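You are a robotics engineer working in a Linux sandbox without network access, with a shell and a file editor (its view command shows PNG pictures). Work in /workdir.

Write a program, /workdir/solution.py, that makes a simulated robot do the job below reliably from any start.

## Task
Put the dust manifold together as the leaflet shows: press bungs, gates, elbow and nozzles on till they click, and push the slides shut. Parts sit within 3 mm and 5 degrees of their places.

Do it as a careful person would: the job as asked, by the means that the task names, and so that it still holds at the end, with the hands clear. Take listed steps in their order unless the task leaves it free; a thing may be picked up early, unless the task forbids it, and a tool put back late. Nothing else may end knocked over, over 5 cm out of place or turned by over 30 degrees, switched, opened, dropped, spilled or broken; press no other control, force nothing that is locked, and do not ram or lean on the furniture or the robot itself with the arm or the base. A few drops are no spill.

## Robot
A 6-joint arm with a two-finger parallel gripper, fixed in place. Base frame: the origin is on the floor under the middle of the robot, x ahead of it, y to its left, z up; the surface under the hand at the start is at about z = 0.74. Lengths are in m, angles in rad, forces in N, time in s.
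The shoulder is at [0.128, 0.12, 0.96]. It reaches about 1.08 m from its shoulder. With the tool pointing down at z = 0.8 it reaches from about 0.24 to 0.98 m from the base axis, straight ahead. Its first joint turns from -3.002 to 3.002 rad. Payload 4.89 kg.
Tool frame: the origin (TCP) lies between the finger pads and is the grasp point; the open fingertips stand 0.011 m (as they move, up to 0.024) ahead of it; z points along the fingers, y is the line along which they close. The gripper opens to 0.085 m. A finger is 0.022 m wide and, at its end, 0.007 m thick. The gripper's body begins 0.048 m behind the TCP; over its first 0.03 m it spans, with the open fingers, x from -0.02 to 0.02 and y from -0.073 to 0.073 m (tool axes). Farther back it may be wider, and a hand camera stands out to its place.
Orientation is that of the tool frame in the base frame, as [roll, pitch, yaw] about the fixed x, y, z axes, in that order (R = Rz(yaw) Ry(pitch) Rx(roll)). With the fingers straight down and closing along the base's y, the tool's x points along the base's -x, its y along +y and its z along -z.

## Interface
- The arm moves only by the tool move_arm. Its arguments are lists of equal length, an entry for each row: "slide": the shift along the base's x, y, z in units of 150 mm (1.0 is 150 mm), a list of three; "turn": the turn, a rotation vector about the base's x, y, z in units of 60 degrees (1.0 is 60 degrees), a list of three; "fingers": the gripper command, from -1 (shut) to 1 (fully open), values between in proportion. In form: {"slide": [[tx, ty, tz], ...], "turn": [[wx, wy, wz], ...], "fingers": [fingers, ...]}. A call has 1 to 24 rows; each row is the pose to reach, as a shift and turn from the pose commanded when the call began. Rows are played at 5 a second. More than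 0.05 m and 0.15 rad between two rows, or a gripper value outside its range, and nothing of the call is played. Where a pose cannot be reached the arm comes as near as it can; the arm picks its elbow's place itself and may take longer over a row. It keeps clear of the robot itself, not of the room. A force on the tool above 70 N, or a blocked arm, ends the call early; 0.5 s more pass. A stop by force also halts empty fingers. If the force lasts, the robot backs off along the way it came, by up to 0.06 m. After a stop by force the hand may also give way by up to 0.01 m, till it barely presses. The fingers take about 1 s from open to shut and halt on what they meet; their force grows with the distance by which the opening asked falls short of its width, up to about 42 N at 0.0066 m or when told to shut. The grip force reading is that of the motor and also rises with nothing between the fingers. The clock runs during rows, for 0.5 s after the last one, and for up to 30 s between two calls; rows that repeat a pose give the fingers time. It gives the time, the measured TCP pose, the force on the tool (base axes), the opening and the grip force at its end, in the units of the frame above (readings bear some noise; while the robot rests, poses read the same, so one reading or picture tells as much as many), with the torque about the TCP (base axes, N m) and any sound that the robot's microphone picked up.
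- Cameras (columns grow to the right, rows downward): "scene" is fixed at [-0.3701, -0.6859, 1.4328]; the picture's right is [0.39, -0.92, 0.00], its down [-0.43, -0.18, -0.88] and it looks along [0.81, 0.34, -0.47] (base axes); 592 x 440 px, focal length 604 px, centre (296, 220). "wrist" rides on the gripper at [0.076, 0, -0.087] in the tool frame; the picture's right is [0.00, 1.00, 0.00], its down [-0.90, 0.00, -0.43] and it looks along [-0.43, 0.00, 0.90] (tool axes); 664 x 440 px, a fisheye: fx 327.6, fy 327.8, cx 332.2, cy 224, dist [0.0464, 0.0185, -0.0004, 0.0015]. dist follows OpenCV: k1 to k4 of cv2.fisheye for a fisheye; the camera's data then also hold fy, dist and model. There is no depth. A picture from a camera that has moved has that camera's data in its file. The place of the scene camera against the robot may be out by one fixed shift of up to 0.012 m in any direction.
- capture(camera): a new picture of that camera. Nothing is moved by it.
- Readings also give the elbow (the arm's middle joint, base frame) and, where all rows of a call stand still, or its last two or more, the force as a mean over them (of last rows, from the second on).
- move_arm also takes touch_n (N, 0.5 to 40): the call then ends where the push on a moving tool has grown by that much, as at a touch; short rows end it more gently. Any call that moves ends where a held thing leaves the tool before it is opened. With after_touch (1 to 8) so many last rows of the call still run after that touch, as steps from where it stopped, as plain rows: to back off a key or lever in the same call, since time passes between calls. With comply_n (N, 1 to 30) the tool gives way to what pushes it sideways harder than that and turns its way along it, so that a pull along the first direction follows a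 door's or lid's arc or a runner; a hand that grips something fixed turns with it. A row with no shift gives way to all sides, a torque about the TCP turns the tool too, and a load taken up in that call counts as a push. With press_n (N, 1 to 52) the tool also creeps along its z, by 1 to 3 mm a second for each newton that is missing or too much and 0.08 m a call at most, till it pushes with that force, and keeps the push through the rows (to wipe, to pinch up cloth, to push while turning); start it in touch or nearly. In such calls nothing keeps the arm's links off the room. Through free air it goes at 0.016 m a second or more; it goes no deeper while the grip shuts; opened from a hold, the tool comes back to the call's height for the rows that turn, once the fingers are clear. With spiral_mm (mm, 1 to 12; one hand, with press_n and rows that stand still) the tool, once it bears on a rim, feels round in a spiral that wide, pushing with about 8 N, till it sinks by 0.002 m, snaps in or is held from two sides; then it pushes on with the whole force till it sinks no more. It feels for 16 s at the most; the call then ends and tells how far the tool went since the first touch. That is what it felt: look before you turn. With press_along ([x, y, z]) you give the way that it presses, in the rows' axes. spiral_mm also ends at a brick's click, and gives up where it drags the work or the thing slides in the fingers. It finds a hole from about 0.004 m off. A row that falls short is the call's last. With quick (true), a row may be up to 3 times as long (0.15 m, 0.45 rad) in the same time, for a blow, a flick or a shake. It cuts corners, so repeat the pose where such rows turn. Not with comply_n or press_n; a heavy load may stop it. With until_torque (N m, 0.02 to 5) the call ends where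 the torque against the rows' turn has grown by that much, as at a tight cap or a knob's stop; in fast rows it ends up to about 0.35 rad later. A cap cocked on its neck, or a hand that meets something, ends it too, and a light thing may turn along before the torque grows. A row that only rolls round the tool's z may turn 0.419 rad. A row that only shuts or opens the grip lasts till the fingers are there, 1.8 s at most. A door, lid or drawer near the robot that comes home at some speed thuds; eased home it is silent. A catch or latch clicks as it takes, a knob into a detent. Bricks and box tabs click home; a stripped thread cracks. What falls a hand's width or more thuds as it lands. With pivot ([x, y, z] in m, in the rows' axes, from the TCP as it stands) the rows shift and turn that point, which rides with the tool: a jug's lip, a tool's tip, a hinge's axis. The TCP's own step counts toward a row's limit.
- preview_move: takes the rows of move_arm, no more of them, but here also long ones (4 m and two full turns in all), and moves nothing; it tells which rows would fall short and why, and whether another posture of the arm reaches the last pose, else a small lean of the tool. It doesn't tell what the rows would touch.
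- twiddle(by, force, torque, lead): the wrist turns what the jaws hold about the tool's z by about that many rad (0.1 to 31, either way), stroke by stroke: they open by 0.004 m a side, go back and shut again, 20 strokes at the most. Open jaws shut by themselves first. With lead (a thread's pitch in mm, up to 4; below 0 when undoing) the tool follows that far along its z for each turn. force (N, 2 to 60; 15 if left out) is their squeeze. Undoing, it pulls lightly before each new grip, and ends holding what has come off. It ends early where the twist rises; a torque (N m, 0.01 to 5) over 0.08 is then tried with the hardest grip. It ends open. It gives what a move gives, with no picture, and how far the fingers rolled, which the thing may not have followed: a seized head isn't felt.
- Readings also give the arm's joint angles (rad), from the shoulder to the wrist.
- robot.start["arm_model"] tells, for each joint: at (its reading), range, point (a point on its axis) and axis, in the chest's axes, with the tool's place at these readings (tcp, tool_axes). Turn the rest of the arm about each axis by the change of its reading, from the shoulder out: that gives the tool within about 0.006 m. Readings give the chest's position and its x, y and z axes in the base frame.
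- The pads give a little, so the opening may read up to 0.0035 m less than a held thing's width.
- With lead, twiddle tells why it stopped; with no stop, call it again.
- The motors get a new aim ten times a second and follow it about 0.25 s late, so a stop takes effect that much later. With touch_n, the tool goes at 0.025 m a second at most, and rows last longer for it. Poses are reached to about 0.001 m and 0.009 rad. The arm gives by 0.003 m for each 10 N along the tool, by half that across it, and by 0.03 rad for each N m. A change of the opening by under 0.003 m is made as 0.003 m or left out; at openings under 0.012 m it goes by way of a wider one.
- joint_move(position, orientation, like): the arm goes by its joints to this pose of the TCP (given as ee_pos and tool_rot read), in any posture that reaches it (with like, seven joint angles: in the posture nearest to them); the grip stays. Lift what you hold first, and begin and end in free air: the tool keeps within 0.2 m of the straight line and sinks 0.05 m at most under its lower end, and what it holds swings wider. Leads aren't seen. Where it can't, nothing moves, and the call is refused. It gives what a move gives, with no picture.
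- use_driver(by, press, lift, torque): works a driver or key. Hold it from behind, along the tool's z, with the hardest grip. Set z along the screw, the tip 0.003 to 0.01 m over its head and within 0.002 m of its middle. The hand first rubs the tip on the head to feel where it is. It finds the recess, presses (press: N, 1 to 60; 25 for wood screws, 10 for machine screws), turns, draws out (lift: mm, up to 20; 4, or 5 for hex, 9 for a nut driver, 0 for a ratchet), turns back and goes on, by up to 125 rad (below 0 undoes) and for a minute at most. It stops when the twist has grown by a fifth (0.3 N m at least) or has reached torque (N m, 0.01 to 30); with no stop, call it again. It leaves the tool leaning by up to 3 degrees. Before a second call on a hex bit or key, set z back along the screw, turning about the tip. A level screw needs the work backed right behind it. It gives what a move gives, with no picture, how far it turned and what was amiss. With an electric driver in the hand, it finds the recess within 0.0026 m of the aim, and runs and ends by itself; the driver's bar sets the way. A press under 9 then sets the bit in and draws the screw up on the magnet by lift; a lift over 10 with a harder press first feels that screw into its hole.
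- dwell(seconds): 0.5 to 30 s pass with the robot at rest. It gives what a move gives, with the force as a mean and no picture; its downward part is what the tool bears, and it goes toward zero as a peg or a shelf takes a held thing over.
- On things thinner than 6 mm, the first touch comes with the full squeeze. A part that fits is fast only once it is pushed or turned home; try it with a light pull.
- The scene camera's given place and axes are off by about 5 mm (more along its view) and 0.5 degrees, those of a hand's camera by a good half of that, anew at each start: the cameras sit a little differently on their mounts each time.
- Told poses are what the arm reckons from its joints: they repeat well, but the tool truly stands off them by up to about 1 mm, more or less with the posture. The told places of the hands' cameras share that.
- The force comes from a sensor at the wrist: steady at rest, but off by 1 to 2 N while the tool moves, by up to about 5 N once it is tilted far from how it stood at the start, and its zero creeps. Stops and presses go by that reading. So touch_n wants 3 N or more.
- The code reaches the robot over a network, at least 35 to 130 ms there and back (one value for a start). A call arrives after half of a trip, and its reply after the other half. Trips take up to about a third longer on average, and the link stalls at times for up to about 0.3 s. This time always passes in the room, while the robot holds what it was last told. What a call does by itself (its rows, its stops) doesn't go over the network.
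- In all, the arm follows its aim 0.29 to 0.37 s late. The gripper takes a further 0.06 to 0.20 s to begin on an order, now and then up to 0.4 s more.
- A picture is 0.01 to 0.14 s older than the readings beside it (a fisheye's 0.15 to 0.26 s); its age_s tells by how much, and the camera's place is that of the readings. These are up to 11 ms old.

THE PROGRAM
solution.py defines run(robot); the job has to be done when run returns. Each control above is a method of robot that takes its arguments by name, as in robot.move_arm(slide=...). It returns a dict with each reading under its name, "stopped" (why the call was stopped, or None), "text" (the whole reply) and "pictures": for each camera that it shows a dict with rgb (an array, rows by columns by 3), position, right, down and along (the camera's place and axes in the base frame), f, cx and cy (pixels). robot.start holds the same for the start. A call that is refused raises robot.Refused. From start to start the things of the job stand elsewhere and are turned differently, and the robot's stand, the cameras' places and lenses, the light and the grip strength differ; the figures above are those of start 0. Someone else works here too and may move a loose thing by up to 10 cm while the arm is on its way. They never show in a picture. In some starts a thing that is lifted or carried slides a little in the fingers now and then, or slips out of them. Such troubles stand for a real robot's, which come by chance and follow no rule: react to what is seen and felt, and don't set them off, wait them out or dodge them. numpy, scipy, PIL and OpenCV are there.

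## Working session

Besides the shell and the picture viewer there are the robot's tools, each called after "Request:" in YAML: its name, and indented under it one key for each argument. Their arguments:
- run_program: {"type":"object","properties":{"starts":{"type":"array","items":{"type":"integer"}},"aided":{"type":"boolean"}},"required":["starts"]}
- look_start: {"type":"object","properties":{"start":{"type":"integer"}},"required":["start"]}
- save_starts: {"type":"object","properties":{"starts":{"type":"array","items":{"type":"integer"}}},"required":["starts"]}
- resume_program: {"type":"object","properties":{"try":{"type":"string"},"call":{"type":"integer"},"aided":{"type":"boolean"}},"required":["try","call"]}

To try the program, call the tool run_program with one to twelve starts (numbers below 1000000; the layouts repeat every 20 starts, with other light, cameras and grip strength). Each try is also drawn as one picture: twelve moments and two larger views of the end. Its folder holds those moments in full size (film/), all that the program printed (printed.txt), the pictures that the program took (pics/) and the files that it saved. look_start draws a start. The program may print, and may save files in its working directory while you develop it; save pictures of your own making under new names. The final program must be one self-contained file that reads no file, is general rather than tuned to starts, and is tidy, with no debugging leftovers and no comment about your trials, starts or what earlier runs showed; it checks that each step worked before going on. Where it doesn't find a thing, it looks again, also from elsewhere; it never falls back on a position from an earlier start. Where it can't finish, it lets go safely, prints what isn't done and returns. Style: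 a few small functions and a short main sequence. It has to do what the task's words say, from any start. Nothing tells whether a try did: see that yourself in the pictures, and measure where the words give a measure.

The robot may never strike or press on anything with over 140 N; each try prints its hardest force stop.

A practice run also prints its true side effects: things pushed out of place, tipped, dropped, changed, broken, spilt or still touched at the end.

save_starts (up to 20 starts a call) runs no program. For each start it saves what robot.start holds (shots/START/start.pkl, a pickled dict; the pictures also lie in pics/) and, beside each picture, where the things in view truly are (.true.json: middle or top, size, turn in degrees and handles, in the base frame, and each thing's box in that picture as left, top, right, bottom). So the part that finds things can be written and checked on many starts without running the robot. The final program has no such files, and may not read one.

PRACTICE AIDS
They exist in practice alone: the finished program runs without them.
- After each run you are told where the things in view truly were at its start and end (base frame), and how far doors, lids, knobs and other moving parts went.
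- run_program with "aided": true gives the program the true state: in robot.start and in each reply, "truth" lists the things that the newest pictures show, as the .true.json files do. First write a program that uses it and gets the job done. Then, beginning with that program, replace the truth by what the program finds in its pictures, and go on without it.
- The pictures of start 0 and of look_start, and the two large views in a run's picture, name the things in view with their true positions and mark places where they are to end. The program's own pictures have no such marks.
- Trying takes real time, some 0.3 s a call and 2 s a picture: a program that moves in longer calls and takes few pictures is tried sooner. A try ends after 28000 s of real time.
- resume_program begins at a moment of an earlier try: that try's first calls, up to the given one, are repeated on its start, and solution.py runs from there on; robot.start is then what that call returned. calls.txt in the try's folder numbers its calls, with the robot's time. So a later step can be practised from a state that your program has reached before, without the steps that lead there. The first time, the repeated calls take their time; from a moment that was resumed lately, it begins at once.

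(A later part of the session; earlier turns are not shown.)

```bash
cd /workdir; ls; cat vision.py
```

```text
ba.py
ba1.py
ba2.py
ba3.py
base.py
cal0.npy
cam.py
findm.py
mont.py
motion.py
pics
runs
shots
solution.py
start0
t1.py
t_survey.py
v
vision.py
"""Assembles the dust manifold: bungs, rings, gates, elbow, slides and nozzles.

Lengths are in mm and poses are 4x4 matrices in the base frame.  A part's frame has its
origin under its middle, z up, x along the row of spigots and y away from the labels.
"""
from dataclasses import dataclass, field

import cv2
import numpy as np
from scipy.spatial.transform import Rotation


# ------------------------------------------------------------------ poses

def shift(x=0.0, y=0.0, z=0.0):
    pose = np.eye(4)
    pose[:3, 3] = x, y, z
    return pose


def twist(step):
    """The pose for a shift step[:3] and a rotation vector step[3:]."""
    pose = shift(*step[:3])
    pose[:3, :3] = Rotation.from_rotvec(step[3:]).as_matrix()
    return pose


def untwist(pose):
    return np.r_[pose[:3, 3], Rotation.from_matrix(pose[:3, :3]).as_rotvec()]


def spin(degrees):
    return twist([0, 0, 0, 0, 0, np.radians(degrees)])


def heading(pose):
    return np.degrees(np.arctan2(pose[1, 0], pose[0, 0]))


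def apply(pose, points):
    return np.asarray(points) @ pose[:3, :3].T + pose[:3, 3]


def unit(vectors):
    return vectors / np.maximum(np.linalg.norm(vectors, axis=-1, keepdims=True), 1e-9)


inv = np.linalg.inv


# ------------------------------------------------------------------ shapes

def circle(radius, x=0.0, y=0.0, z=0.0):
    angle = np.linspace(0, 2 * np.pi, 48, endpoint=False)
    return np.c_[x + radius * np.cos(angle), y + radius * np.sin(angle), np.full(48, z)]


def lathe(*profile):
    return np.vstack([circle(radius, z=z) for radius, z in profile])


def block(xs, ys, zs):
    return np.array([(x, y, z) for x in xs for y in ys for z in zs], float)


def bend(degrees, radius, ahead=0.0):
    """A section of the elbow's pipe, so far round its bend."""
    turn = shift(24, 0, 26) @ twist([0, 0, 0, 0, np.radians(degrees), 0]) @ shift(-24, 0, ahead)
    return apply(turn, circle(radius))


@dataclass(eq=False)
class Shape:
    name: str
    colour: str
    solids: list                                # convex pieces that make up its outline
    bores: list = field(default_factory=list)   # rims that are darker inside than outside
    period: float = 0                           # degrees after which it repeats; 0 if round

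    @property
    def middle(self):
        points = np.vstack(self.solids + self.bores)
        return (points.min(0) + points.max(0)) / 2


def nozzle_shape(colour, radius):
    return Shape(f"{colour} nozzle", colour,
                 [lathe((19.5, 0), (19.5, 13)), lathe((24.8, 13), (24.8, 22.7)),
                  lathe((radius + 0.6, 23), (radius + 0.2, 53), (radius - 0.8, 58.7))])


def gate_shape(colour):
    return Shape(f"{colour} gate", colour, [block((-27.75, 27.75), (-27.75, 27.75), (0.2, 39.7))],
                 [circle(20.4, z=39.8)], 90)


SPIGOT_XS = (-126, -42, 42, 126)
HOLES = ((-84, 57), (0, 57))
COLOURS = ("red", "blue", "yellow")
MANIFOLD_HEIGHT, SPIGOT_HEIGHT, RING_HEIGHT, GATE_HEIGHT = 50, 22, 8, 40

MANIFOLD = Shape("manifold", "black", [], [circle(17.3, x, 0, SPIGOT_HEIGHT) for x in SPIGOT_XS]
                 + [circle(14.45, x, y) for x, y in HOLES], 360)
BUNG = Shape("bung", "orange", [lathe((13.8, 0), (13.8, 12)),
                                lathe((18.8, 12), (18.8, 24.3), (17.3, 25.9))])
RING = Shape("ring", "black", [lathe((26.8, 0.4), (26.8, 7.6))])
GATES = [gate_shape(colour) for colour in COLOURS]
NOZZLES = [nozzle_shape(colour, radius) for colour, radius in zip(COLOURS, (15.5, 12.3, 18.0))]
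SLIDE = Shape("slide", "pale", [block((-21.6, 21.6), (-13.7, -0.3), (0.3, 17.6)),
                                block((-21.75, 21.75), (0, 60.8), (0.1, 4.6))], period=360)
ELBOW = Shape("elbow", "grey", [lathe((24.3, 0), (24.3, 25.6)),
                                np.vstack([bend(90, 24.3, 0.7), bend(90, 24.3, 15.7)])]
              + [np.vstack([bend(a, 22), bend(a + 15, 22)]) for a in range(0, 90, 15)], period=360)


def outline(shape, eye, spacing=2.5):
    """Points and tangents, in the shape's frame, along its outline as seen from eye."""
    if not shape.solids:
        return np.zeros((0, 3)), np.zeros((0, 3))
    along = unit(shape.middle - eye)
    right = unit(np.cross(along, [0.8, 0.6, 0.01]))
    across = np.array([right, np.cross(along, right)]).T * np.linalg.norm(shape.middle - eye)

    def flat(points):
        return (points - eye) @ across / ((points - eye) @ along)[:, None]

    hulls = [solid[cv2.convexHull(np.float32(flat(solid)), returnPoints=False)[:, 0]]
             for solid in shape.solids]
    corners = [flat(hull) for hull in hulls]
    sides = [np.roll(corner, -1, 0) - corner for corner in corners]
    points, tangents = [], []
    for i, hull in enumerate(hulls):
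        way = np.r_[0, np.linalg.norm(sides[i], axis=1).cumsum()]
        place = np.interp(np.arange(spacing / 2, way[-1], spacing), way, np.arange(len(way)))
        edge = (np.roll(hull, -1, 0) - hull)[place.astype(int)]
        spot = hull[place.astype(int)] + edge * (place % 1)[:, None]
        seen, free = flat(spot), np.ones(len(spot), bool)
        for j in set(range(len(hulls))) - {i}:
            normal = unit(sides[j][:, ::-1] * [1, -1])
            outside = (seen @ normal.T - (corners[j] * normal).sum(1)).max(1)
            free &= outside > (0.2 if j < i else -0.2)
        points.append(spot[free])
        tangents.append(unit(edge[free]))
    return np.vstack(points), np.vstack(tangents)


# ------------------------------------------------------------------ pictures

def fingertip(opening):
    """How far the fingertips stand ahead of the TCP."""
    return np.sqrt(57.15 ** 2 - (opening / 2 - 4.9) ** 2) - 32.4


def sample(image, pixels):
    pixels = np.float32(pixels)
    flat = pixels.reshape(len(pixels), -1, 2)
    values = cv2.remap(image, flat[..., 0], flat[..., 1], cv2.INTER_LINEAR,
                       borderMode=cv2.BORDER_REPLICATE)
    return values.reshape(pixels.shape[:-1] + image.shape[2:])


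# Each colour's log(red / green) and log(blue / green), less those of the kit's wood.
TINTS = {"red": (0.95, 0.3), "blue": (-0.75, 0.8), "yellow": (0.1, -0.95), "orange": (0.55, -0.3),
         "grey": (-0.22, 0.36), "pale": (-0.13, 0.12)}


class View:
    """A picture with its camera's model, and the tool's pose when it was taken."""

    def __init__(self, picture, tool=None, opening=None, mount=np.eye(4), wood=None):
        self.rgb = cv2.GaussianBlur(np.float32(picture["rgb"]), (0, 0), 0.6)
        self.brightness = np.log(self.rgb.mean(2) + 8)
        smooth = np.log(cv2.GaussianBlur(self.rgb, (0, 0), 0.7) + 6)
        self.chroma = smooth[..., [0, 2]] - smooth[..., [1]]
        self.told = shift(*np.multiply(picture["position"], 1000))
        axes = np.array([picture["right"], picture["down"], picture["along"]]).T
        self.told[:3, :3] = Rotation.from_matrix(axes).as_matrix()
        self.camera = self.told @ mount
        self.focal = np.array([picture["f"], picture.get("fy", picture["f"])])
        self.centre = np.array([picture["cx"], picture["cy"]])
        self.fisheye = picture.get("dist") if picture.get("model") == "fisheye" else None
        self.tool, self.wood, self.maps = tool, wood, {}
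        self.clear = np.zeros(self.brightness.shape, np.float32)
        self.clear[4:-4, 4:-4] = 1
        if tool is not None:
            self.mask_gripper(opening)

    def mask_gripper(self, opening):
        half, tip = opening / 2, fingertip(opening)
        for side in (np.array([1, 1, 1]), np.array([1, -1, 1])):
            for piece in (block((-12, 12), (half - 0.7, half + 9), (tip - 40, tip + 1)),
                          block((-10, 10), (half + 7, half + 18), (tip - 40, tip - 7)),
                          block((-20, 20), (half - 0.7, half + 22), (tip - 50, tip - 37)),
                          block((-20, 20), (half + 15, half + 42), (-55, tip - 36)),
                          block((-22, 22), (0, half + 22), (-65, -48))):
                pixels = self.project(apply(self.tool, piece * side))
                cv2.fillConvexPoly(self.clear, cv2.convexHull(np.int32(pixels.round())), 0)
        self.clear = cv2.erode(self.clear, np.ones((3, 3)))

    def distort(self, angle):
        return angle * (1 + sum(k * angle ** (2 * i + 2) for i, k in enumerate(self.fisheye)))

    def project(self, points):
        local = apply(inv(self.camera), points)
        if self.fisheye is None:
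            return self.centre + self.focal * local[..., :2] / np.maximum(local[..., 2:], 1e-3)
        angle = np.arctan2(np.linalg.norm(local[..., :2], axis=-1), local[..., 2])
        return self.centre + self.focal * unit(local[..., :2]) * self.distort(angle)[..., None]

    def on_level(self, pixel, z):
        """The point at height z that the wrist camera sees at a pixel."""
        offset = (pixel - self.centre) / self.focal
        angles = np.linspace(0, 1.5, 600)
        angle = np.interp(np.linalg.norm(offset), self.distort(angles), angles)
        ray = self.camera[:3, :3] @ np.r_[unit(offset) * np.sin(angle), np.cos(angle)]
        return self.camera[:3, 3] + ray * (z - self.camera[2, 3]) / min(ray[2], -0.05)

    def trace(self, pose, points, tangents):
        """Pixels and outward normals of a shape's edge points."""
        pixels = self.project(apply(pose, points))
        along = unit(self.project(apply(pose, points + 0.1 * tangents)) - pixels)
        return pixels, along[:, ::-1] * [1, -1]

    def likeness(self, colour):
        """For each pixel, from 0 to 1, how well it goes with a part of that colour."""
        if colour not in self.maps:
            if colour == "black":
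                around = cv2.morphologyEx(self.brightness, cv2.MORPH_CLOSE, np.ones((75, 75)))
                like = (around - self.brightness - 0.4) / 0.4
            else:
                tint = np.array(TINTS[colour])
                own = self.chroma - self.wood
                share = own @ tint / (tint @ tint)
                stray = np.abs(own @ (tint[::-1] * [1, -1])) / (tint @ tint)
                like = (np.minimum(share, 3.2 - share) - stray - 0.15) / 0.45
            self.maps[colour] = np.float32(np.clip(like, 0, 1))
        return self.maps[colour]


# ------------------------------------------------------------------ fitting shapes to pictures

def edge_offsets(view, pixels, normals, reach, colour):
    """How far along each normal the edge lies; nan where there is none.

    The edge leads out of the colour, or from dark to bright if no colour is given."""
    steps = np.arange(-reach - 2.5, reach + 2.51, 0.25)
    line = pixels[:, None] + steps[:, None] * normals[:, None]
    rgb = sum(sample(view.rgb, line + k * normals[:, None, ::-1] * [1, -1]) for k in (-1, 0, 1)) / 3
    slope = np.linalg.norm(rgb[:, 11:-7] - rgb[:, 7:-11], axis=2)
    before, peak, after = slope[:, :-2], slope[:, 1:-1], slope[:, 2:]
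    inside = sample(view.likeness(colour) if colour else -2 * view.brightness, line)
    agrees = np.clip(inside[:, 2:-18] - inside[:, 18:-2], -1, 1)
    steps = steps[10:-10]
    score = np.sqrt(peak) * (agrees + 0.1) * np.exp(-0.5 * (steps / reach) ** 2)
    score *= (peak >= before) & (peak > after) & (peak > 2.5)
    rows, best = np.arange(len(pixels)), score.argmax(1)
    before, peak, after = before[rows, best], peak[rows, best], after[rows, best]
    offsets = steps[best] + 0.125 * (before - after) / np.minimum(before - 2 * peak + after, -1e-6)
    return np.where(score[rows, best] > 0, offsets, np.nan)


def match(shape, pose, view, reach):
    """A function that gives the misses, in pixels, between a posed shape and the edges found.

    Also gives how many of the shape's edge points are in view."""
    groups = [(*outline(shape, apply(inv(pose), view.camera[:3, 3])), shape.colour)]
    groups += [(rim, unit(np.roll(rim, 1, 0) - np.roll(rim, -1, 0)), None) for rim in shape.bores]
    rows, in_view = [np.zeros((0, 7))], 0
    for points, tangents, colour in groups:
        if not len(points):
            continue
        pixels, normals = view.trace(pose, points, tangents)
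        offsets = edge_offsets(view, pixels, normals, reach, colour)
        clear = sample(view.clear, pixels) > 0.99
        found = np.c_[points, pixels + offsets[:, None] * normals, normals]
        rows.append(found[clear & np.isfinite(offsets)])
        in_view += clear.sum()
    points, edges, normals = np.split(np.vstack(rows), [3, 5], axis=1)
    return lambda at: ((view.project(apply(at, points)) - edges) * normals).sum(1), in_view


def solve(misses, spread, start, scale):
    """Robust least squares; each unknown is expected within its spread of zero."""
    free = np.flatnonzero(spread)
    spread, x = np.asarray(spread, float), start.copy()
    for _ in range(4):
        miss = misses(x)
        slopes = np.array([(misses(x + 1e-3 * spread * (np.arange(len(x)) == i)) - miss) / 1e-3
                           for i in free])
        weighted = slopes / (1 + (miss / scale) ** 2)
        strain = x[free] / spread[free]
        pull = 1 / (1 + (strain / 2) ** 2)
        x[free] -= spread[free] * np.linalg.solve(weighted @ slopes.T + np.diag(pull),
                                                  weighted @ miss + pull * strain)
    return x


def fit(shape, pose, view, spread, reaches=(5, 3, 2, 1.5)):
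    """Moves a shape onto its edges.  Gives the pose and the share of edge points that fit."""
    spread = np.array(spread, float) * [1, 1, 1, 1, 1, shape.period > 0]
    there, back, step = pose @ shift(*shape.middle), shift(*-shape.middle), np.zeros(6)
    for reach in reaches:
        misses, in_view = match(shape, there @ twist(step) @ back, view, reach)
        step = solve(lambda x: misses(there @ twist(x) @ back), spread, step, reach / 3)
    pose = there @ twist(step) @ back
    return pose, (np.abs(misses(pose)) < 1).sum() / max(in_view, 40)


STANDING = (10, 10, 0, 0, 0, 0.2)      # spreads for a thing on a known level
HELD = (3, 3, 0.6, 0.02, 0.02, 0.05)   # and for one in the fingers


def contrast(shape, pose, view, shifts):
    """How well the shape's outline parts its colour from the rest, for each shift in pixels."""
    pixels, normals = view.trace(pose, *outline(shape, apply(inv(pose), view.camera[:3, 3]), 5))
    like, line = view.likeness(shape.colour), pixels + shifts[:, None]
    clear = sample(view.clear, line)
    step = sample(like, line - 3 * normals) - sample(like, line + 3 * normals)
    return (step * clear).sum(1) / np.maximum(clear.sum(1), 0.8 * len(pixels))


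def line_up(shape, poses, view, reach=14):
    """The best of some rough poses, moved sideways to where it covers its colour."""
    shifts = np.mgrid[-reach:reach + 1:2, -reach:reach + 1:2].reshape(2, -1).T
    scores = np.array([contrast(shape, pose, view, shifts) for pose in poses])
    best, where = np.unravel_index(scores.argmax(), scores.shape)
    middle = apply(poses[best], shape.middle)
    moved = view.on_level(view.project(middle) + shifts[where], middle[2])
    return shift(*moved - middle) @ poses[best], scores.max()


def spots(shape, view):
    """The pixels round which most of the shape's colour lies."""
    size = view.focal[0] * 18 / (view.camera[2, 3] - TABLE - 40)
    blur = cv2.GaussianBlur(view.likeness(shape.colour) * view.clear, (0, 0), size)
    rows, columns = np.nonzero((blur == cv2.dilate(blur, np.ones((15, 15)))) & (blur > 0.15))
    return np.c_[columns, rows][np.argsort(-blur[rows, columns])]


TABLE = 740


def detect(shape, view, level, yaw, wanted):
    """Poses of the shape standing on a level, best first, at those places that are wanted."""
    found = []
    for pixel in spots(shape, view):
        place = view.on_level(pixel, level + shape.middle[2])
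        if not wanted(place):
            continue
        turns = np.arange(-shape.period / 2, shape.period / 2, 10) if shape.period else [0]
        poses = [shift(*place) @ spin(yaw + turn) @ shift(*-shape.middle) for turn in turns]
        pose, score = line_up(shape, poses, view)
        if score > 0.3:
            pose, share = fit(shape, pose, view, STANDING)
            found.append((share, contrast(shape, pose, view, np.zeros((1, 2)))[0], pose))
    return sorted(found, key=lambda entry: -entry[0])


def dark_spots(view, xs, ys, z, radius):
    """A map of the level z that is high where a dark opening of that radius lies."""
    cell = xs[1] - xs[0]
    pixels = view.project(np.stack(np.broadcast_arrays(xs, ys[:, None], z), -1))
    level = cv2.GaussianBlur(sample(view.brightness, pixels), (0, 0), 1)
    around = [np.roll(level, np.int32(np.round(step[:2] / cell)), (0, 1))
              for step in circle(1.5 * radius)[::6]]
    inside = cv2.GaussianBlur(level, (0, 0), 0.3 * radius / cell)
    return np.clip(np.sort(around, 0)[1] - inside, 0, 0.7) / 0.7 * sample(view.clear, pixels)


def guess_manifold(view, top):
    """A score up to 1 and a rough pose for the manifold's pattern of spigots and holes."""
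    xs, ys = np.arange(-300, 1200, 3.0), np.arange(-1050, 1050, 3.0)
    spigots = dark_spots(view, xs, ys, top + SPIGOT_HEIGHT, 17.3)
    holes = dark_spots(view, xs, ys, top, 14.5)
    pattern = [(spigots, (x, 0, 0)) for x in SPIGOT_XS] + [(holes, (*at, 0)) for at in HOLES]
    best = (-1, None)
    for yaw in range(0, 360, 2):
        score = sum(np.roll(image, -np.int32(np.round(apply(spin(yaw), at)[1::-1] / 3)), (0, 1))
                    for image, at in pattern) / len(pattern)
        row, column = np.unravel_index(score.argmax(), score.shape)
        if score[row, column] > best[0]:
            best = (score[row, column], shift(xs[column], ys[row], top) @ spin(yaw))
    return best


def calibrate(views, manifold):
    """The wrist camera's offset on its mount and the manifold's pose, from turned views.

    The manifold's height is taken as given."""
    spread, x = [4, 4, 4, 0.01, 0.01, 0.01, 10, 10, 0, 0, 0, 0.1], np.zeros(12)

    def place(step):
        for view in views:
            view.camera = view.told @ twist(step[:6])
        return manifold @ twist(step[6:])

    def all_misses(step):
        pose = place(step)
        return np.concatenate([misses(pose) for misses in matches])

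    place(x)
    seen = [fit(MANIFOLD, manifold, view, (10, 10, 5, 0, 0, 0.1), (14, 9, 5, 3, 2))[0]
            for view in views]
    for reach in (3, 2, 1.5):
        matches = [match(MANIFOLD, pose, view, reach)[0] for pose, view in zip(seen, views)]
        x = solve(all_misses, spread, solve(all_misses, spread, x, 3 * reach - 4), 0.6)
        seen = [place(x)] * len(views)
    return twist(x[:6]), place(x), np.mean(np.abs(all_misses(x)) < 1)
```

```bash
cd /workdir; cat motion.py; echo ------; cat t_survey.py; echo -----; cat t1.py; echo ----; cat mont.py; ls runs
```

```text
# ------------------------------------------------------------------ the arm

def hand_at(pose):
    """The tool pointing down at a frame's origin, fingers along its x, camera on its -y side."""
    return pose @ np.array([[0, -1, 0, 0], [-1, 0, 0, 0], [0, 0, -1, 0], [0, 0, 0, 1.0]])


class Arm:
    """Moves to absolute poses, keeping track of the pose last commanded."""

    def __init__(self, robot):
        self.robot = robot
        self.read(robot.start)
        self.aim, self.asked = self.pose, self.opening
        self.mount, self.wood = np.eye(4), None

    def read(self, reply):
        self.pose = shift(*np.multiply(reply["ee_pos"], 1000))
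        self.pose[:3, :3] = Rotation.from_euler("xyz", reply["tool_rot"]).as_matrix()
        self.opening = reply["grip_width"] * 1000
        self.force = np.array(reply.get("mean force", reply["force"]))
        self.heard = str(reply.get("heard", ""))
        self.stopped = reply["stopped"]

    def play(self, poses, **options):
        """One call of move_arm; tells whether it ran to its end."""
        start = self.aim
        turns = [Rotation.from_matrix(pose[:3, :3] @ start[:3, :3].T).as_rotvec() for pose in poses]
        reply = self.robot.move_arm(
            slide=[((pose - start)[:3, 3] / 150).tolist() for pose in poses],
            turn=[(turn / np.radians(60)).tolist() for turn in turns],
            fingers=[float(np.clip(self.asked / 42.5 - 1, -1, 1))] * len(poses), **options)
        self.read(reply)
        self.aim = poses[-1]
        if "row's line" in reply["text"]:
            way = unit((poses[-1] - start)[:3, 3])
            self.aim = shift(*way * (way @ (self.pose - poses[-1])[:3, 3])) @ poses[-1]
        elif self.stopped or (np.linalg.norm(self.force) < 5 and gap(self.pose, self.aim) > 4):
            self.aim = self.pose
        return not self.stopped

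    def move(self, goal, opening=None, step=35, rest=0, **options):
        """Goes straight to a pose, by step mm a row; tells whether nothing stopped it."""
        self.asked = self.asked if opening is None else opening
        start = self.aim
        way = (goal - start)[:3, 3]
        turn = Rotation.from_matrix(goal[:3, :3] @ start[:3, :3].T).as_rotvec()
        count = int(max(np.linalg.norm(way) / step, np.linalg.norm(turn) / 0.13)) + 1
        poses = []
        for share in np.arange(1, count + 1) / count:
            pose = twist(np.r_[0, 0, 0, turn * share]) @ start
            pose[:3, 3] = start[:3, 3] + way * share
            poses.append(pose)
        poses += [goal] * rest
        return all(self.play(poses[i:i + 24], **options) for i in range(0, len(poses), 24))

    def fingers(self, opening):
        return self.move(self.aim, opening, rest=2)

    def travel(self, goal, height, opening=None):
        """Goes up to a height of the TCP, across, and down to the goal."""
        height = max(height, goal[2, 3])
        if self.aim[2, 3] < height - 1 and not self.move(at_height(self.aim, height), step=20):
            return False
        if height > goal[2, 3] + 1 and not self.move(at_height(goal, height), opening):
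            return False
        return self.move(goal, opening, rest=1)

    def look(self):
        picture = self.robot.capture(camera="wrist")["pictures"]["wrist"]
        return View(picture, self.pose, self.opening, self.mount, self.wood)


def gap(pose, other):
    return np.linalg.norm((pose - other)[:3, 3])


def at_height(pose, z):
    return shift(z=z - pose[2, 3]) @ pose


def looking_at(pose, distance, ahead=0.17):
    """The tool's pose whose camera sees a frame's origin from so far above, clear of the fingers."""
    return hand_at(pose @ shift(0, 76 - ahead * distance, distance - 87))


# ------------------------------------------------------------------ finding the manifold

def scan_poses(hint):
    """High poses, tilted outward, from which to search the table; those facing the hint first."""
    bearings = sorted(range(-75, 50, 25), key=lambda b: abs(b - np.degrees(np.arctan2(*hint[1::-1, 3]))))
    return [hand_at(spin(bearing) @ shift(reach, 0, TABLE + 360) @ spin(-90) @ twist([0, 0, 0, tilt, 0, 0]))
            for reach, tilt in ((560, 0.35), (450, 0)) for bearing in bearings]


def find_manifold(arm):
    """The manifold's rough pose, confirmed from straight above it; None if it is nowhere."""
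    top = TABLE + 19 + MANIFOLD_HEIGHT
    pictures = arm.robot.start["pictures"]
    guess = max(guess_manifold(View(pictures["scene"]), top),
                guess_manifold(View(pictures["wrist"], arm.pose, arm.opening), top),
                key=lambda entry: entry[0])
    for pose in [None] + scan_poses(guess[1]):
        if pose is not None:
            arm.travel(pose, pose[2, 3], 85)
            guess = guess_manifold(arm.look(), top)
        if guess[0] > (0.8 if pose is None else 0.6):
            above = looking_at(guess[1], 340)
            arm.travel(above, max(above[2, 3], arm.aim[2, 3]), 85)
            view = arm.look()
            manifold, share = fit(MANIFOLD, guess_manifold(view, top)[1], view,
                                  (10, 10, 10, 0, 0, 0.1), (9, 6, 4, 3, 2))
            if share > 0.7:
                return manifold
    return None


def measure_manifold(arm, manifold):
    """Feels the manifold's height, and calibrates the wrist camera on its spigots and holes."""
    views = []
    for yaw in (80, -80, 0):
        arm.move(looking_at(manifold @ shift(0, 20) @ spin(yaw), 230), 85, rest=2)
        views.append(arm.look())
    bare = hand_at(manifold @ shift(84, 55, fingertip(20)))
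    arm.travel(shift(z=16) @ bare, manifold[2, 3] + 70, 20)
    if not arm.move(shift(z=-14) @ bare, step=2, touch_n=4):
        manifold = at_height(manifold, arm.pose[2, 3] - fingertip(arm.opening))
    arm.move(shift(z=60) @ bare)
    arm.mount, manifold, share = calibrate(views, manifold)
    wood = apply(manifold, [(x, y, 0) for x in range(-150, 151, 10) for y in (30, 78)])
    arm.wood = np.median(sample(views[-1].chroma, views[-1].project(wood)), 0)
    return manifold, share
------

import pickle
def run(robot):
    arm=Arm(robot); m=find_manifold(arm); z0=m[2,3]
    m,share=measure_manifold(arm,m)
    print('z0',z0.round(1),'m',m[:3,3].round(1),heading(m).round(2),'share',share.round(2),'mount',untwist(arm.mount)[:3].round(1),np.degrees(untwist(arm.mount)[3:]).round(2),'wood',arm.wood)
    out=[]
    for x,y,d in [(-270,-50,330),(0,-50,330),(270,-50,330),(290,-70,210),(290,30,210),(0,-96,190),(-290,-110,190),(-290,10,190)]:
        arm.travel(looking_at(m@shift(x,y,-50),d),900,85)
        out.append((robot.capture(camera='wrist')['pictures']['wrist'],arm.pose,arm.opening))
    pickle.dump((m,arm.mount,arm.wood,out),open('survey.pkl','wb'))
-----
exec(open('vision.py').read()+open('motion.py').read())
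import cam,glob,time
fs=sorted(glob.glob('runs/004_start0/pics/*wrist.png'))[1:]
vs=[View(cam.load(fs[i])) for i in (3,1,0)]
t=time.time(); g=guess_manifold(vs[2],809); print(g[0],g[1][:3,3],time.time()-t)
m,s=fit(MANIFOLD,g[1],vs[2],(10, 10, 10, 0, 0, 0.1), (9, 6, 4, 3, 2)); print(m[:3,3],heading(m),s)
t=time.time(); mt,m,s=calibrate(vs,at_height(m,809.3)); print(untwist(mt),m[:3,3],heading(m),s,time.time()-t)
v=View(cam.load(fs[19]),mount=mt,wood=np.array([.22,-.4]))
for sh in (BUNG,NOZZLES[2],NOZZLES[1],GATES[2]):
    t=time.time(); print(sh.name,[(a.round(2),b.round(2),p[:3,3].round(1)) for a,b,p in detect(sh,v,759.3,-135,lambda p:True)],time.time()-t)
print(cam.O if hasattr(cam,'O') else np.array([629.3,-247.8,0])+96*cam.V)
----
import sys
from PIL import Image, ImageDraw
# usage: mont.py run cols scale x0,y0,x1,y1 ids...
run,cols,k,box=sys.argv[1],int(sys.argv[2]),float(sys.argv[3]),tuple(map(int,sys.argv[4].split(','))); ids=sys.argv[5:]
w,h=int((box[2]-box[0])*k),int((box[3]-box[1])*k)
W=Image.new('RGB',(w*cols,h*((len(ids)+cols-1)//cols)))
for i,f in enumerate(ids):
    im=Image.open(f'runs/{run}/pics/{int(f):03d}_wrist.png').rotate(180).crop(box).resize((w,h),Image.LANCZOS); ImageDraw.Draw(im).text((4,4),f,fill=(0,255,0))
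    W.paste(im,((i%cols)*w,(i//cols)*h))
W.save('v/a.png')
002_start9
003_start0
004_start0
005_start0
006_start0
007_start0
008_start0
009_start0
010_start0
```

View /workdir/start0/pics/000_scene.png

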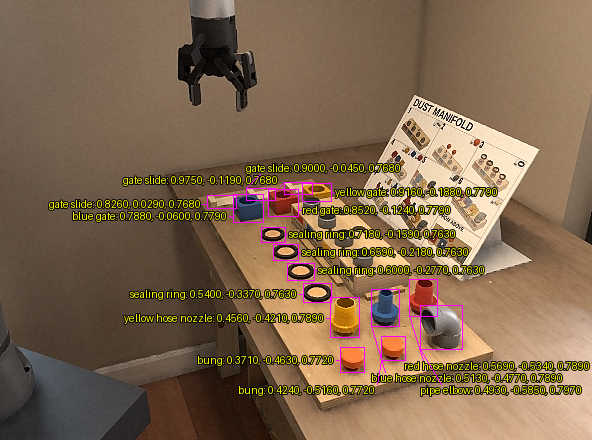

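View /workdir/start0/pics/000_wrist.png

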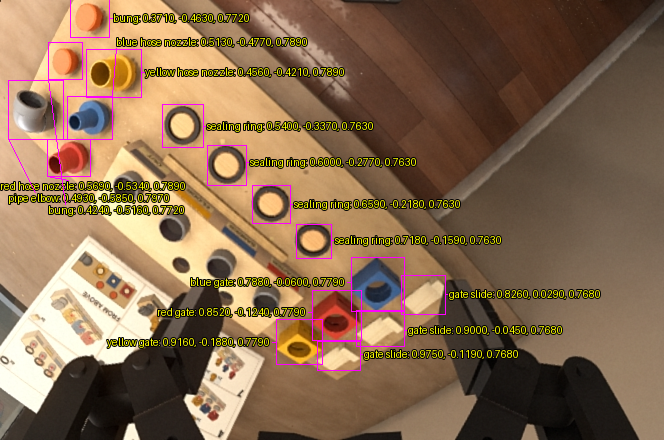

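Request:
run_program:
  starts: [0,3,7,12,15,18]

```text
start 0: the program ran to its end; ended at 59 s after 39 calls; force stops 0; side effects: none; picture: runs/011_start0/film.png
truly, at the start (base frame, m): sealing ring middle [0.718, -0.159, 0.763], turned -135.0 degrees; sealing ring middle [0.659, -0.218, 0.763], turned -135.0 degrees; sealing ring middle [0.6, -0.277, 0.763], turned -135.0 degrees; sealing ring middle [0.54, -0.337, 0.763], turned -135.0 degrees; gate slide middle [0.975, -0.119, 0.768], turned -135.0 degrees; gate slide middle [0.9, -0.045, 0.768], turned -135.0 degrees; gate slide middle [0.826, 0.029, 0.768], turned -135.0 degrees; red gate middle [0.852, -0.124, 0.779], turned -135.0 degrees; red hose nozzle middle [0.569, -0.534, 0.789], turned -135.0 degrees; blue gate middle [0.788, -0.06, 0.779], turned -135.0 degrees; blue hose nozzle middle [0.513, -0.477, 0.789], turned -135.0 degrees; yellow gate middle [0.916, -0.188, 0.779], turned -135.0 degrees; yellow hose nozzle middle [0.456, -0.421, 0.789], turned -135.0 degrees; pipe elbow middle [0.493, -0.585, 0.797], turned 135.0 degrees; bung middle [0.424, -0.516, 0.772], turned -135.0 degrees; bung middle [0.371, -0.463, 0.772], turned -135.0 degrees
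truly, at the end (base frame, m): sealing ring middle [0.718, -0.159, 0.763], turned -135.0 degrees; sealing ring middle [0.659, -0.218, 0.763], turned -135.0 degrees; sealing ring middle [0.6, -0.277, 0.763], turned -135.0 degrees; sealing ring middle [0.54, -0.337, 0.763], turned -135.0 degrees; gate slide middle [0.975, -0.119, 0.768], turned -135.0 degrees; gate slide middle [0.9, -0.045, 0.768], turned -135.0 degrees; gate slide middle [0.826, 0.029, 0.768], turned -135.0 degrees; red gate middle [0.852, -0.124, 0.779], turned -135.0 degrees; red hose nozzle middle [0.569, -0.534, 0.789], turned -135.0 degrees; blue gate middle [0.788, -0.06, 0.779], turned -135.0 degrees; blue hose nozzle middle [0.513, -0.477, 0.789], turned -135.0 degrees; yellow gate middle [0.916, -0.188, 0.779], turned -135.0 degrees; yellow hose nozzle middle [0.456, -0.421, 0.789], turned -135.0 degrees; pipe elbow middle [0.493, -0.585, 0.797], turned 135.0 degrees; bung middle [0.424, -0.516, 0.772], turned -135.0 degrees; bung middle [0.371, -0.463, 0.772], turned -135.0 degrees
z0 811.6 m [ 696.8 -315.2  809.1] -134.94 share 1.0 mount [ 1.5 -2.   1.8] [ 0.02 -0.12 -0.13] wood [ 0.20875084 -0.3524391 ]

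start 3: the program ran to its end; ended at 55 s after 39 calls; force stops 0; side effects: none; picture: runs/011_start3/film.png
truly, at the start (base frame, m): sealing ring middle [0.683, -0.194, 0.763], turned -135.0 degrees; sealing ring middle [0.624, -0.253, 0.763], turned -135.0 degrees; sealing ring middle [0.564, -0.313, 0.763], turned -135.0 degrees; sealing ring middle [0.505, -0.372, 0.763], turned -135.0 degrees; gate slide middle [0.939, -0.155, 0.768], turned -135.0 degrees; gate slide middle [0.865, -0.08, 0.768], turned -135.0 degrees; gate slide middle [0.791, -0.006, 0.768], turned -135.0 degrees; red gate middle [0.817, -0.159, 0.779], turned -135.0 degrees; red hose nozzle middle [0.534, -0.569, 0.789], turned -135.0 degrees; blue gate middle [0.753, -0.095, 0.779], turned -135.0 degrees; blue hose nozzle middle [0.477, -0.513, 0.789], turned -135.0 degrees; yellow gate middle [0.88, -0.223, 0.779], turned -135.0 degrees; yellow hose nozzle middle [0.421, -0.456, 0.789], turned -135.0 degrees; pipe elbow middle [0.458, -0.62, 0.797], turned 135.0 degrees; bung middle [0.389, -0.552, 0.772], turned -135.0 degrees; bung middle [0.336, -0.499, 0.772], turned -135.0 degrees
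truly, at the end (base frame, m): sealing ring middle [0.683, -0.194, 0.763], turned -135.0 degrees; sealing ring middle [0.624, -0.253, 0.763], turned -135.0 degrees; sealing ring middle [0.564, -0.313, 0.763], turned -135.0 degrees; sealing ring middle [0.505, -0.372, 0.763], turned -135.0 degrees; gate slide middle [0.939, -0.155, 0.768], turned -135.0 degrees; gate slide middle [0.865, -0.08, 0.768], turned -135.0 degrees; gate slide middle [0.791, -0.006, 0.768], turned -135.0 degrees; red gate middle [0.817, -0.159, 0.779], turned -135.0 degrees; red hose nozzle middle [0.534, -0.569, 0.789], turned -135.0 degrees; blue gate middle [0.753, -0.095, 0.779], turned -135.0 degrees; blue hose nozzle middle [0.477, -0.513, 0.789], turned -135.0 degrees; yellow gate middle [0.88, -0.223, 0.779], turned -135.0 degrees; yellow hose nozzle middle [0.421, -0.456, 0.789], turned -135.0 degrees; pipe elbow middle [0.458, -0.62, 0.797], turned 135.0 degrees; bung middle [0.389, -0.552, 0.772], turned -135.0 degrees; bung middle [0.336, -0.499, 0.772], turned -135.0 degrees
z0 806.3 m [ 661.4 -350.5  809.4] -134.85 share 0.99 mount [-0.5  2.7 -2.3] [ 0.01 -0.11 -0.03] wood [ 0.18849581 -0.32764238]

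start 7: the program ran to its end; ended at 67 s after 42 calls; force stops 0; side effects: none; picture: runs/011_start7/film.png
truly, at the start (base frame, m): sealing ring middle [0.754, -0.194, 0.763], turned -135.0 degrees; sealing ring middle [0.694, -0.253, 0.763], turned -135.0 degrees; sealing ring middle [0.635, -0.313, 0.763], turned -135.0 degrees; sealing ring middle [0.576, -0.372, 0.763], turned -135.0 degrees; gate slide middle [1.01, -0.155, 0.768], turned -135.0 degrees; gate slide middle [0.936, -0.08, 0.768], turned -135.0 degrees; gate slide middle [0.862, -0.006, 0.768], turned -135.0 degrees; red gate middle [0.887, -0.159, 0.779], turned -135.0 degrees; red hose nozzle middle [0.605, -0.569, 0.789], turned -135.0 degrees; blue gate middle [0.824, -0.095, 0.779], turned -135.0 degrees; blue hose nozzle middle [0.548, -0.513, 0.789], turned -135.0 degrees; yellow gate middle [0.951, -0.223, 0.779], turned -135.0 degrees; yellow hose nozzle middle [0.491, -0.456, 0.789], turned -135.0 degrees; pipe elbow middle [0.528, -0.62, 0.797], turned 135.0 degrees; bung middle [0.46, -0.552, 0.772], turned -135.0 degrees; bung middle [0.407, -0.499, 0.772], turned -135.0 degrees
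truly, at the end (base frame, m): sealing ring middle [0.754, -0.194, 0.763], turned -135.0 degrees; sealing ring middle [0.694, -0.253, 0.763], turned -135.0 degrees; sealing ring middle [0.635, -0.313, 0.763], turned -135.0 degrees; sealing ring middle [0.576, -0.372, 0.763], turned -135.0 degrees; gate slide middle [1.01, -0.155, 0.768], turned -135.0 degrees; gate slide middle [0.936, -0.08, 0.768], turned -135.0 degrees; gate slide middle [0.862, -0.006, 0.768], turned -135.0 degrees; red gate middle [0.887, -0.159, 0.779], turned -135.0 degrees; red hose nozzle middle [0.605, -0.569, 0.789], turned -135.0 degrees; blue gate middle [0.824, -0.095, 0.779], turned -135.0 degrees; blue hose nozzle middle [0.548, -0.513, 0.789], turned -135.0 degrees; yellow gate middle [0.951, -0.223, 0.779], turned -135.0 degrees; yellow hose nozzle middle [0.491, -0.456, 0.789], turned -135.0 degrees; pipe elbow middle [0.528, -0.62, 0.797], turned 135.0 degrees; bung middle [0.46, -0.552, 0.772], turned -135.0 degrees; bung middle [0.407, -0.499, 0.772], turned -135.0 degrees
z0 813.8 m [ 732.5 -351.4  809.5] -134.81 share 0.99 mount [2.4 0.7 5.1] [ 0.06 -0.1  -0.01] wood [ 0.17259216 -0.29515028]

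start 12: the program ran to its end; ended at 57 s after 39 calls; force stops 0; side effects: none; picture: runs/011_start12/film.png
truly, at the start (base frame, m): sealing ring middle [0.718, -0.088, 0.763], turned -135.0 degrees; sealing ring middle [0.659, -0.147, 0.763], turned -135.0 degrees; sealing ring middle [0.6, -0.207, 0.763], turned -135.0 degrees; sealing ring middle [0.54, -0.266, 0.763], turned -135.0 degrees; gate slide middle [0.975, -0.049, 0.768], turned -135.0 degrees; gate slide middle [0.901, 0.026, 0.768], turned -135.0 degrees; gate slide middle [0.826, 0.1, 0.768], turned -135.0 degrees; red gate middle [0.852, -0.053, 0.779], turned -135.0 degrees; red hose nozzle middle [0.569, -0.463, 0.789], turned -135.0 degrees; blue gate middle [0.788, 0.01, 0.779], turned -135.0 degrees; blue hose nozzle middle [0.513, -0.407, 0.789], turned -135.0 degrees; yellow gate middle [0.916, -0.117, 0.779], turned -135.0 degrees; yellow hose nozzle middle [0.456, -0.35, 0.789], turned -135.0 degrees; pipe elbow middle [0.493, -0.514, 0.797], turned 135.0 degrees; bung middle [0.424, -0.446, 0.772], turned -135.0 degrees; bung middle [0.371, -0.393, 0.772], turned -135.0 degrees
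truly, at the end (base frame, m): sealing ring middle [0.718, -0.088, 0.763], turned -135.0 degrees; sealing ring middle [0.659, -0.147, 0.763], turned -135.0 degrees; sealing ring middle [0.6, -0.207, 0.763], turned -135.0 degrees; sealing ring middle [0.54, -0.266, 0.763], turned -135.0 degrees; gate slide middle [0.975, -0.049, 0.768], turned -135.0 degrees; gate slide middle [0.901, 0.026, 0.768], turned -135.0 degrees; gate slide middle [0.826, 0.1, 0.768], turned -135.0 degrees; red gate middle [0.852, -0.053, 0.779], turned -135.0 degrees; red hose nozzle middle [0.569, -0.463, 0.789], turned -135.0 degrees; blue gate middle [0.788, 0.01, 0.779], turned -135.0 degrees; blue hose nozzle middle [0.513, -0.407, 0.789], turned -135.0 degrees; yellow gate middle [0.916, -0.117, 0.779], turned -135.0 degrees; yellow hose nozzle middle [0.456, -0.35, 0.789], turned -135.0 degrees; pipe elbow middle [0.493, -0.514, 0.797], turned 135.0 degrees; bung middle [0.424, -0.446, 0.772], turned -135.0 degrees; bung middle [0.371, -0.393, 0.772], turned -135.0 degrees
z0 808.3 m [ 697.2 -246.2  809. ] -134.88 share 0.99 mount [-2.2 -2.3 -1.2] [-0.37  0.43  0.11] wood [ 0.16588539 -0.30943492]

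start 15: the program ran to its end; ended at 58 s after 42 calls; force stops 0; side effects: none; picture: runs/011_start15/film.png
truly, at the start (base frame, m): sealing ring middle [0.86, -0.088, 0.763], turned -135.0 degrees; sealing ring middle [0.8, -0.147, 0.763], turned -135.0 degrees; sealing ring middle [0.741, -0.207, 0.763], turned -135.0 degrees; sealing ring middle [0.682, -0.266, 0.763], turned -135.0 degrees; gate slide middle [1.116, -0.049, 0.768], turned -135.0 degrees; gate slide middle [1.042, 0.026, 0.768], turned -135.0 degrees; gate slide middle [0.968, 0.1, 0.768], turned -135.0 degrees; red gate middle [0.993, -0.053, 0.779], turned -135.0 degrees; red hose nozzle middle [0.711, -0.463, 0.789], turned -135.0 degrees; blue gate middle [0.93, 0.01, 0.779], turned -135.0 degrees; blue hose nozzle middle [0.654, -0.407, 0.789], turned -135.0 degrees; yellow gate middle [1.057, -0.117, 0.779], turned -135.0 degrees; yellow hose nozzle middle [0.597, -0.35, 0.789], turned -135.0 degrees; pipe elbow middle [0.634, -0.514, 0.797], turned 135.0 degrees; bung middle [0.566, -0.446, 0.772], turned -135.0 degrees; bung middle [0.513, -0.393, 0.772], turned -135.0 degrees
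truly, at the end (base frame, m): sealing ring middle [0.86, -0.088, 0.763], turned -135.0 degrees; sealing ring middle [0.8, -0.147, 0.763], turned -135.0 degrees; sealing ring middle [0.741, -0.207, 0.763], turned -135.0 degrees; sealing ring middle [0.682, -0.266, 0.763], turned -135.0 degrees; gate slide middle [1.116, -0.049, 0.768], turned -135.0 degrees; gate slide middle [1.042, 0.026, 0.768], turned -135.0 degrees; gate slide middle [0.968, 0.1, 0.768], turned -135.0 degrees; red gate middle [0.993, -0.053, 0.779], turned -135.0 degrees; red hose nozzle middle [0.711, -0.463, 0.789], turned -135.0 degrees; blue gate middle [0.93, 0.01, 0.779], turned -135.0 degrees; blue hose nozzle middle [0.654, -0.407, 0.789], turned -135.0 degrees; yellow gate middle [1.057, -0.117, 0.779], turned -135.0 degrees; yellow hose nozzle middle [0.597, -0.35, 0.789], turned -135.0 degrees; pipe elbow middle [0.634, -0.514, 0.797], turned 135.0 degrees; bung middle [0.566, -0.446, 0.772], turned -135.0 degrees; bung middle [0.513, -0.393, 0.772], turned -135.0 degrees
z0 808.5 m [ 837.7 -245.   809.9] -135.01 share 0.99 mount [-1.2 -1.3 -2.3] [0.03 0.19 0.16] wood [ 0.19759917 -0.31834143]

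start 18: the program ran to its end; ended at 62 s after 42 calls; force stops 0; side effects: none; picture: runs/011_start18/film.png
truly, at the start (base frame, m): sealing ring middle [0.789, -0.229, 0.763], turned -135.0 degrees; sealing ring middle [0.73, -0.288, 0.763], turned -135.0 degrees; sealing ring middle [0.67, -0.348, 0.763], turned -135.0 degrees; sealing ring middle [0.611, -0.407, 0.763], turned -135.0 degrees; gate slide middle [1.045, -0.19, 0.768], turned -135.0 degrees; gate slide middle [0.971, -0.116, 0.768], turned -135.0 degrees; gate slide middle [0.897, -0.041, 0.768], turned -135.0 degrees; red gate middle [0.923, -0.194, 0.779], turned -135.0 degrees; red hose nozzle middle [0.64, -0.605, 0.789], turned -135.0 degrees; blue gate middle [0.859, -0.131, 0.779], turned -135.0 degrees; blue hose nozzle middle [0.583, -0.548, 0.789], turned -135.0 degrees; yellow gate middle [0.986, -0.258, 0.779], turned -135.0 degrees; yellow hose nozzle middle [0.527, -0.491, 0.789], turned -135.0 degrees; pipe elbow middle [0.564, -0.656, 0.797], turned 135.0 degrees; bung middle [0.495, -0.587, 0.772], turned -135.0 degrees; bung middle [0.442, -0.534, 0.772], turned -135.0 degrees
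truly, at the end (base frame, m): sealing ring middle [0.789, -0.229, 0.763], turned -135.0 degrees; sealing ring middle [0.73, -0.288, 0.763], turned -135.0 degrees; sealing ring middle [0.67, -0.348, 0.763], turned -135.0 degrees; sealing ring middle [0.611, -0.407, 0.763], turned -135.0 degrees; gate slide middle [1.045, -0.19, 0.768], turned -135.0 degrees; gate slide middle [0.971, -0.116, 0.768], turned -135.0 degrees; gate slide middle [0.897, -0.041, 0.768], turned -135.0 degrees; red gate middle [0.923, -0.194, 0.779], turned -135.0 degrees; red hose nozzle middle [0.64, -0.605, 0.789], turned -135.0 degrees; blue gate middle [0.859, -0.131, 0.779], turned -135.0 degrees; blue hose nozzle middle [0.583, -0.548, 0.789], turned -135.0 degrees; yellow gate middle [0.986, -0.258, 0.779], turned -135.0 degrees; yellow hose nozzle middle [0.527, -0.491, 0.789], turned -135.0 degrees; pipe elbow middle [0.564, -0.656, 0.797], turned 135.0 degrees; bung middle [0.495, -0.587, 0.772], turned -135.0 degrees; bung middle [0.442, -0.534, 0.772], turned -135.0 degrees
z0 815.3 m [ 767.3 -386.2  809. ] -135.07 share 1.0 mount [ 1.8 -2.   6.1] [ 0.08 -0.05 -0.01] wood [ 0.17694497 -0.3088916 ]
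```

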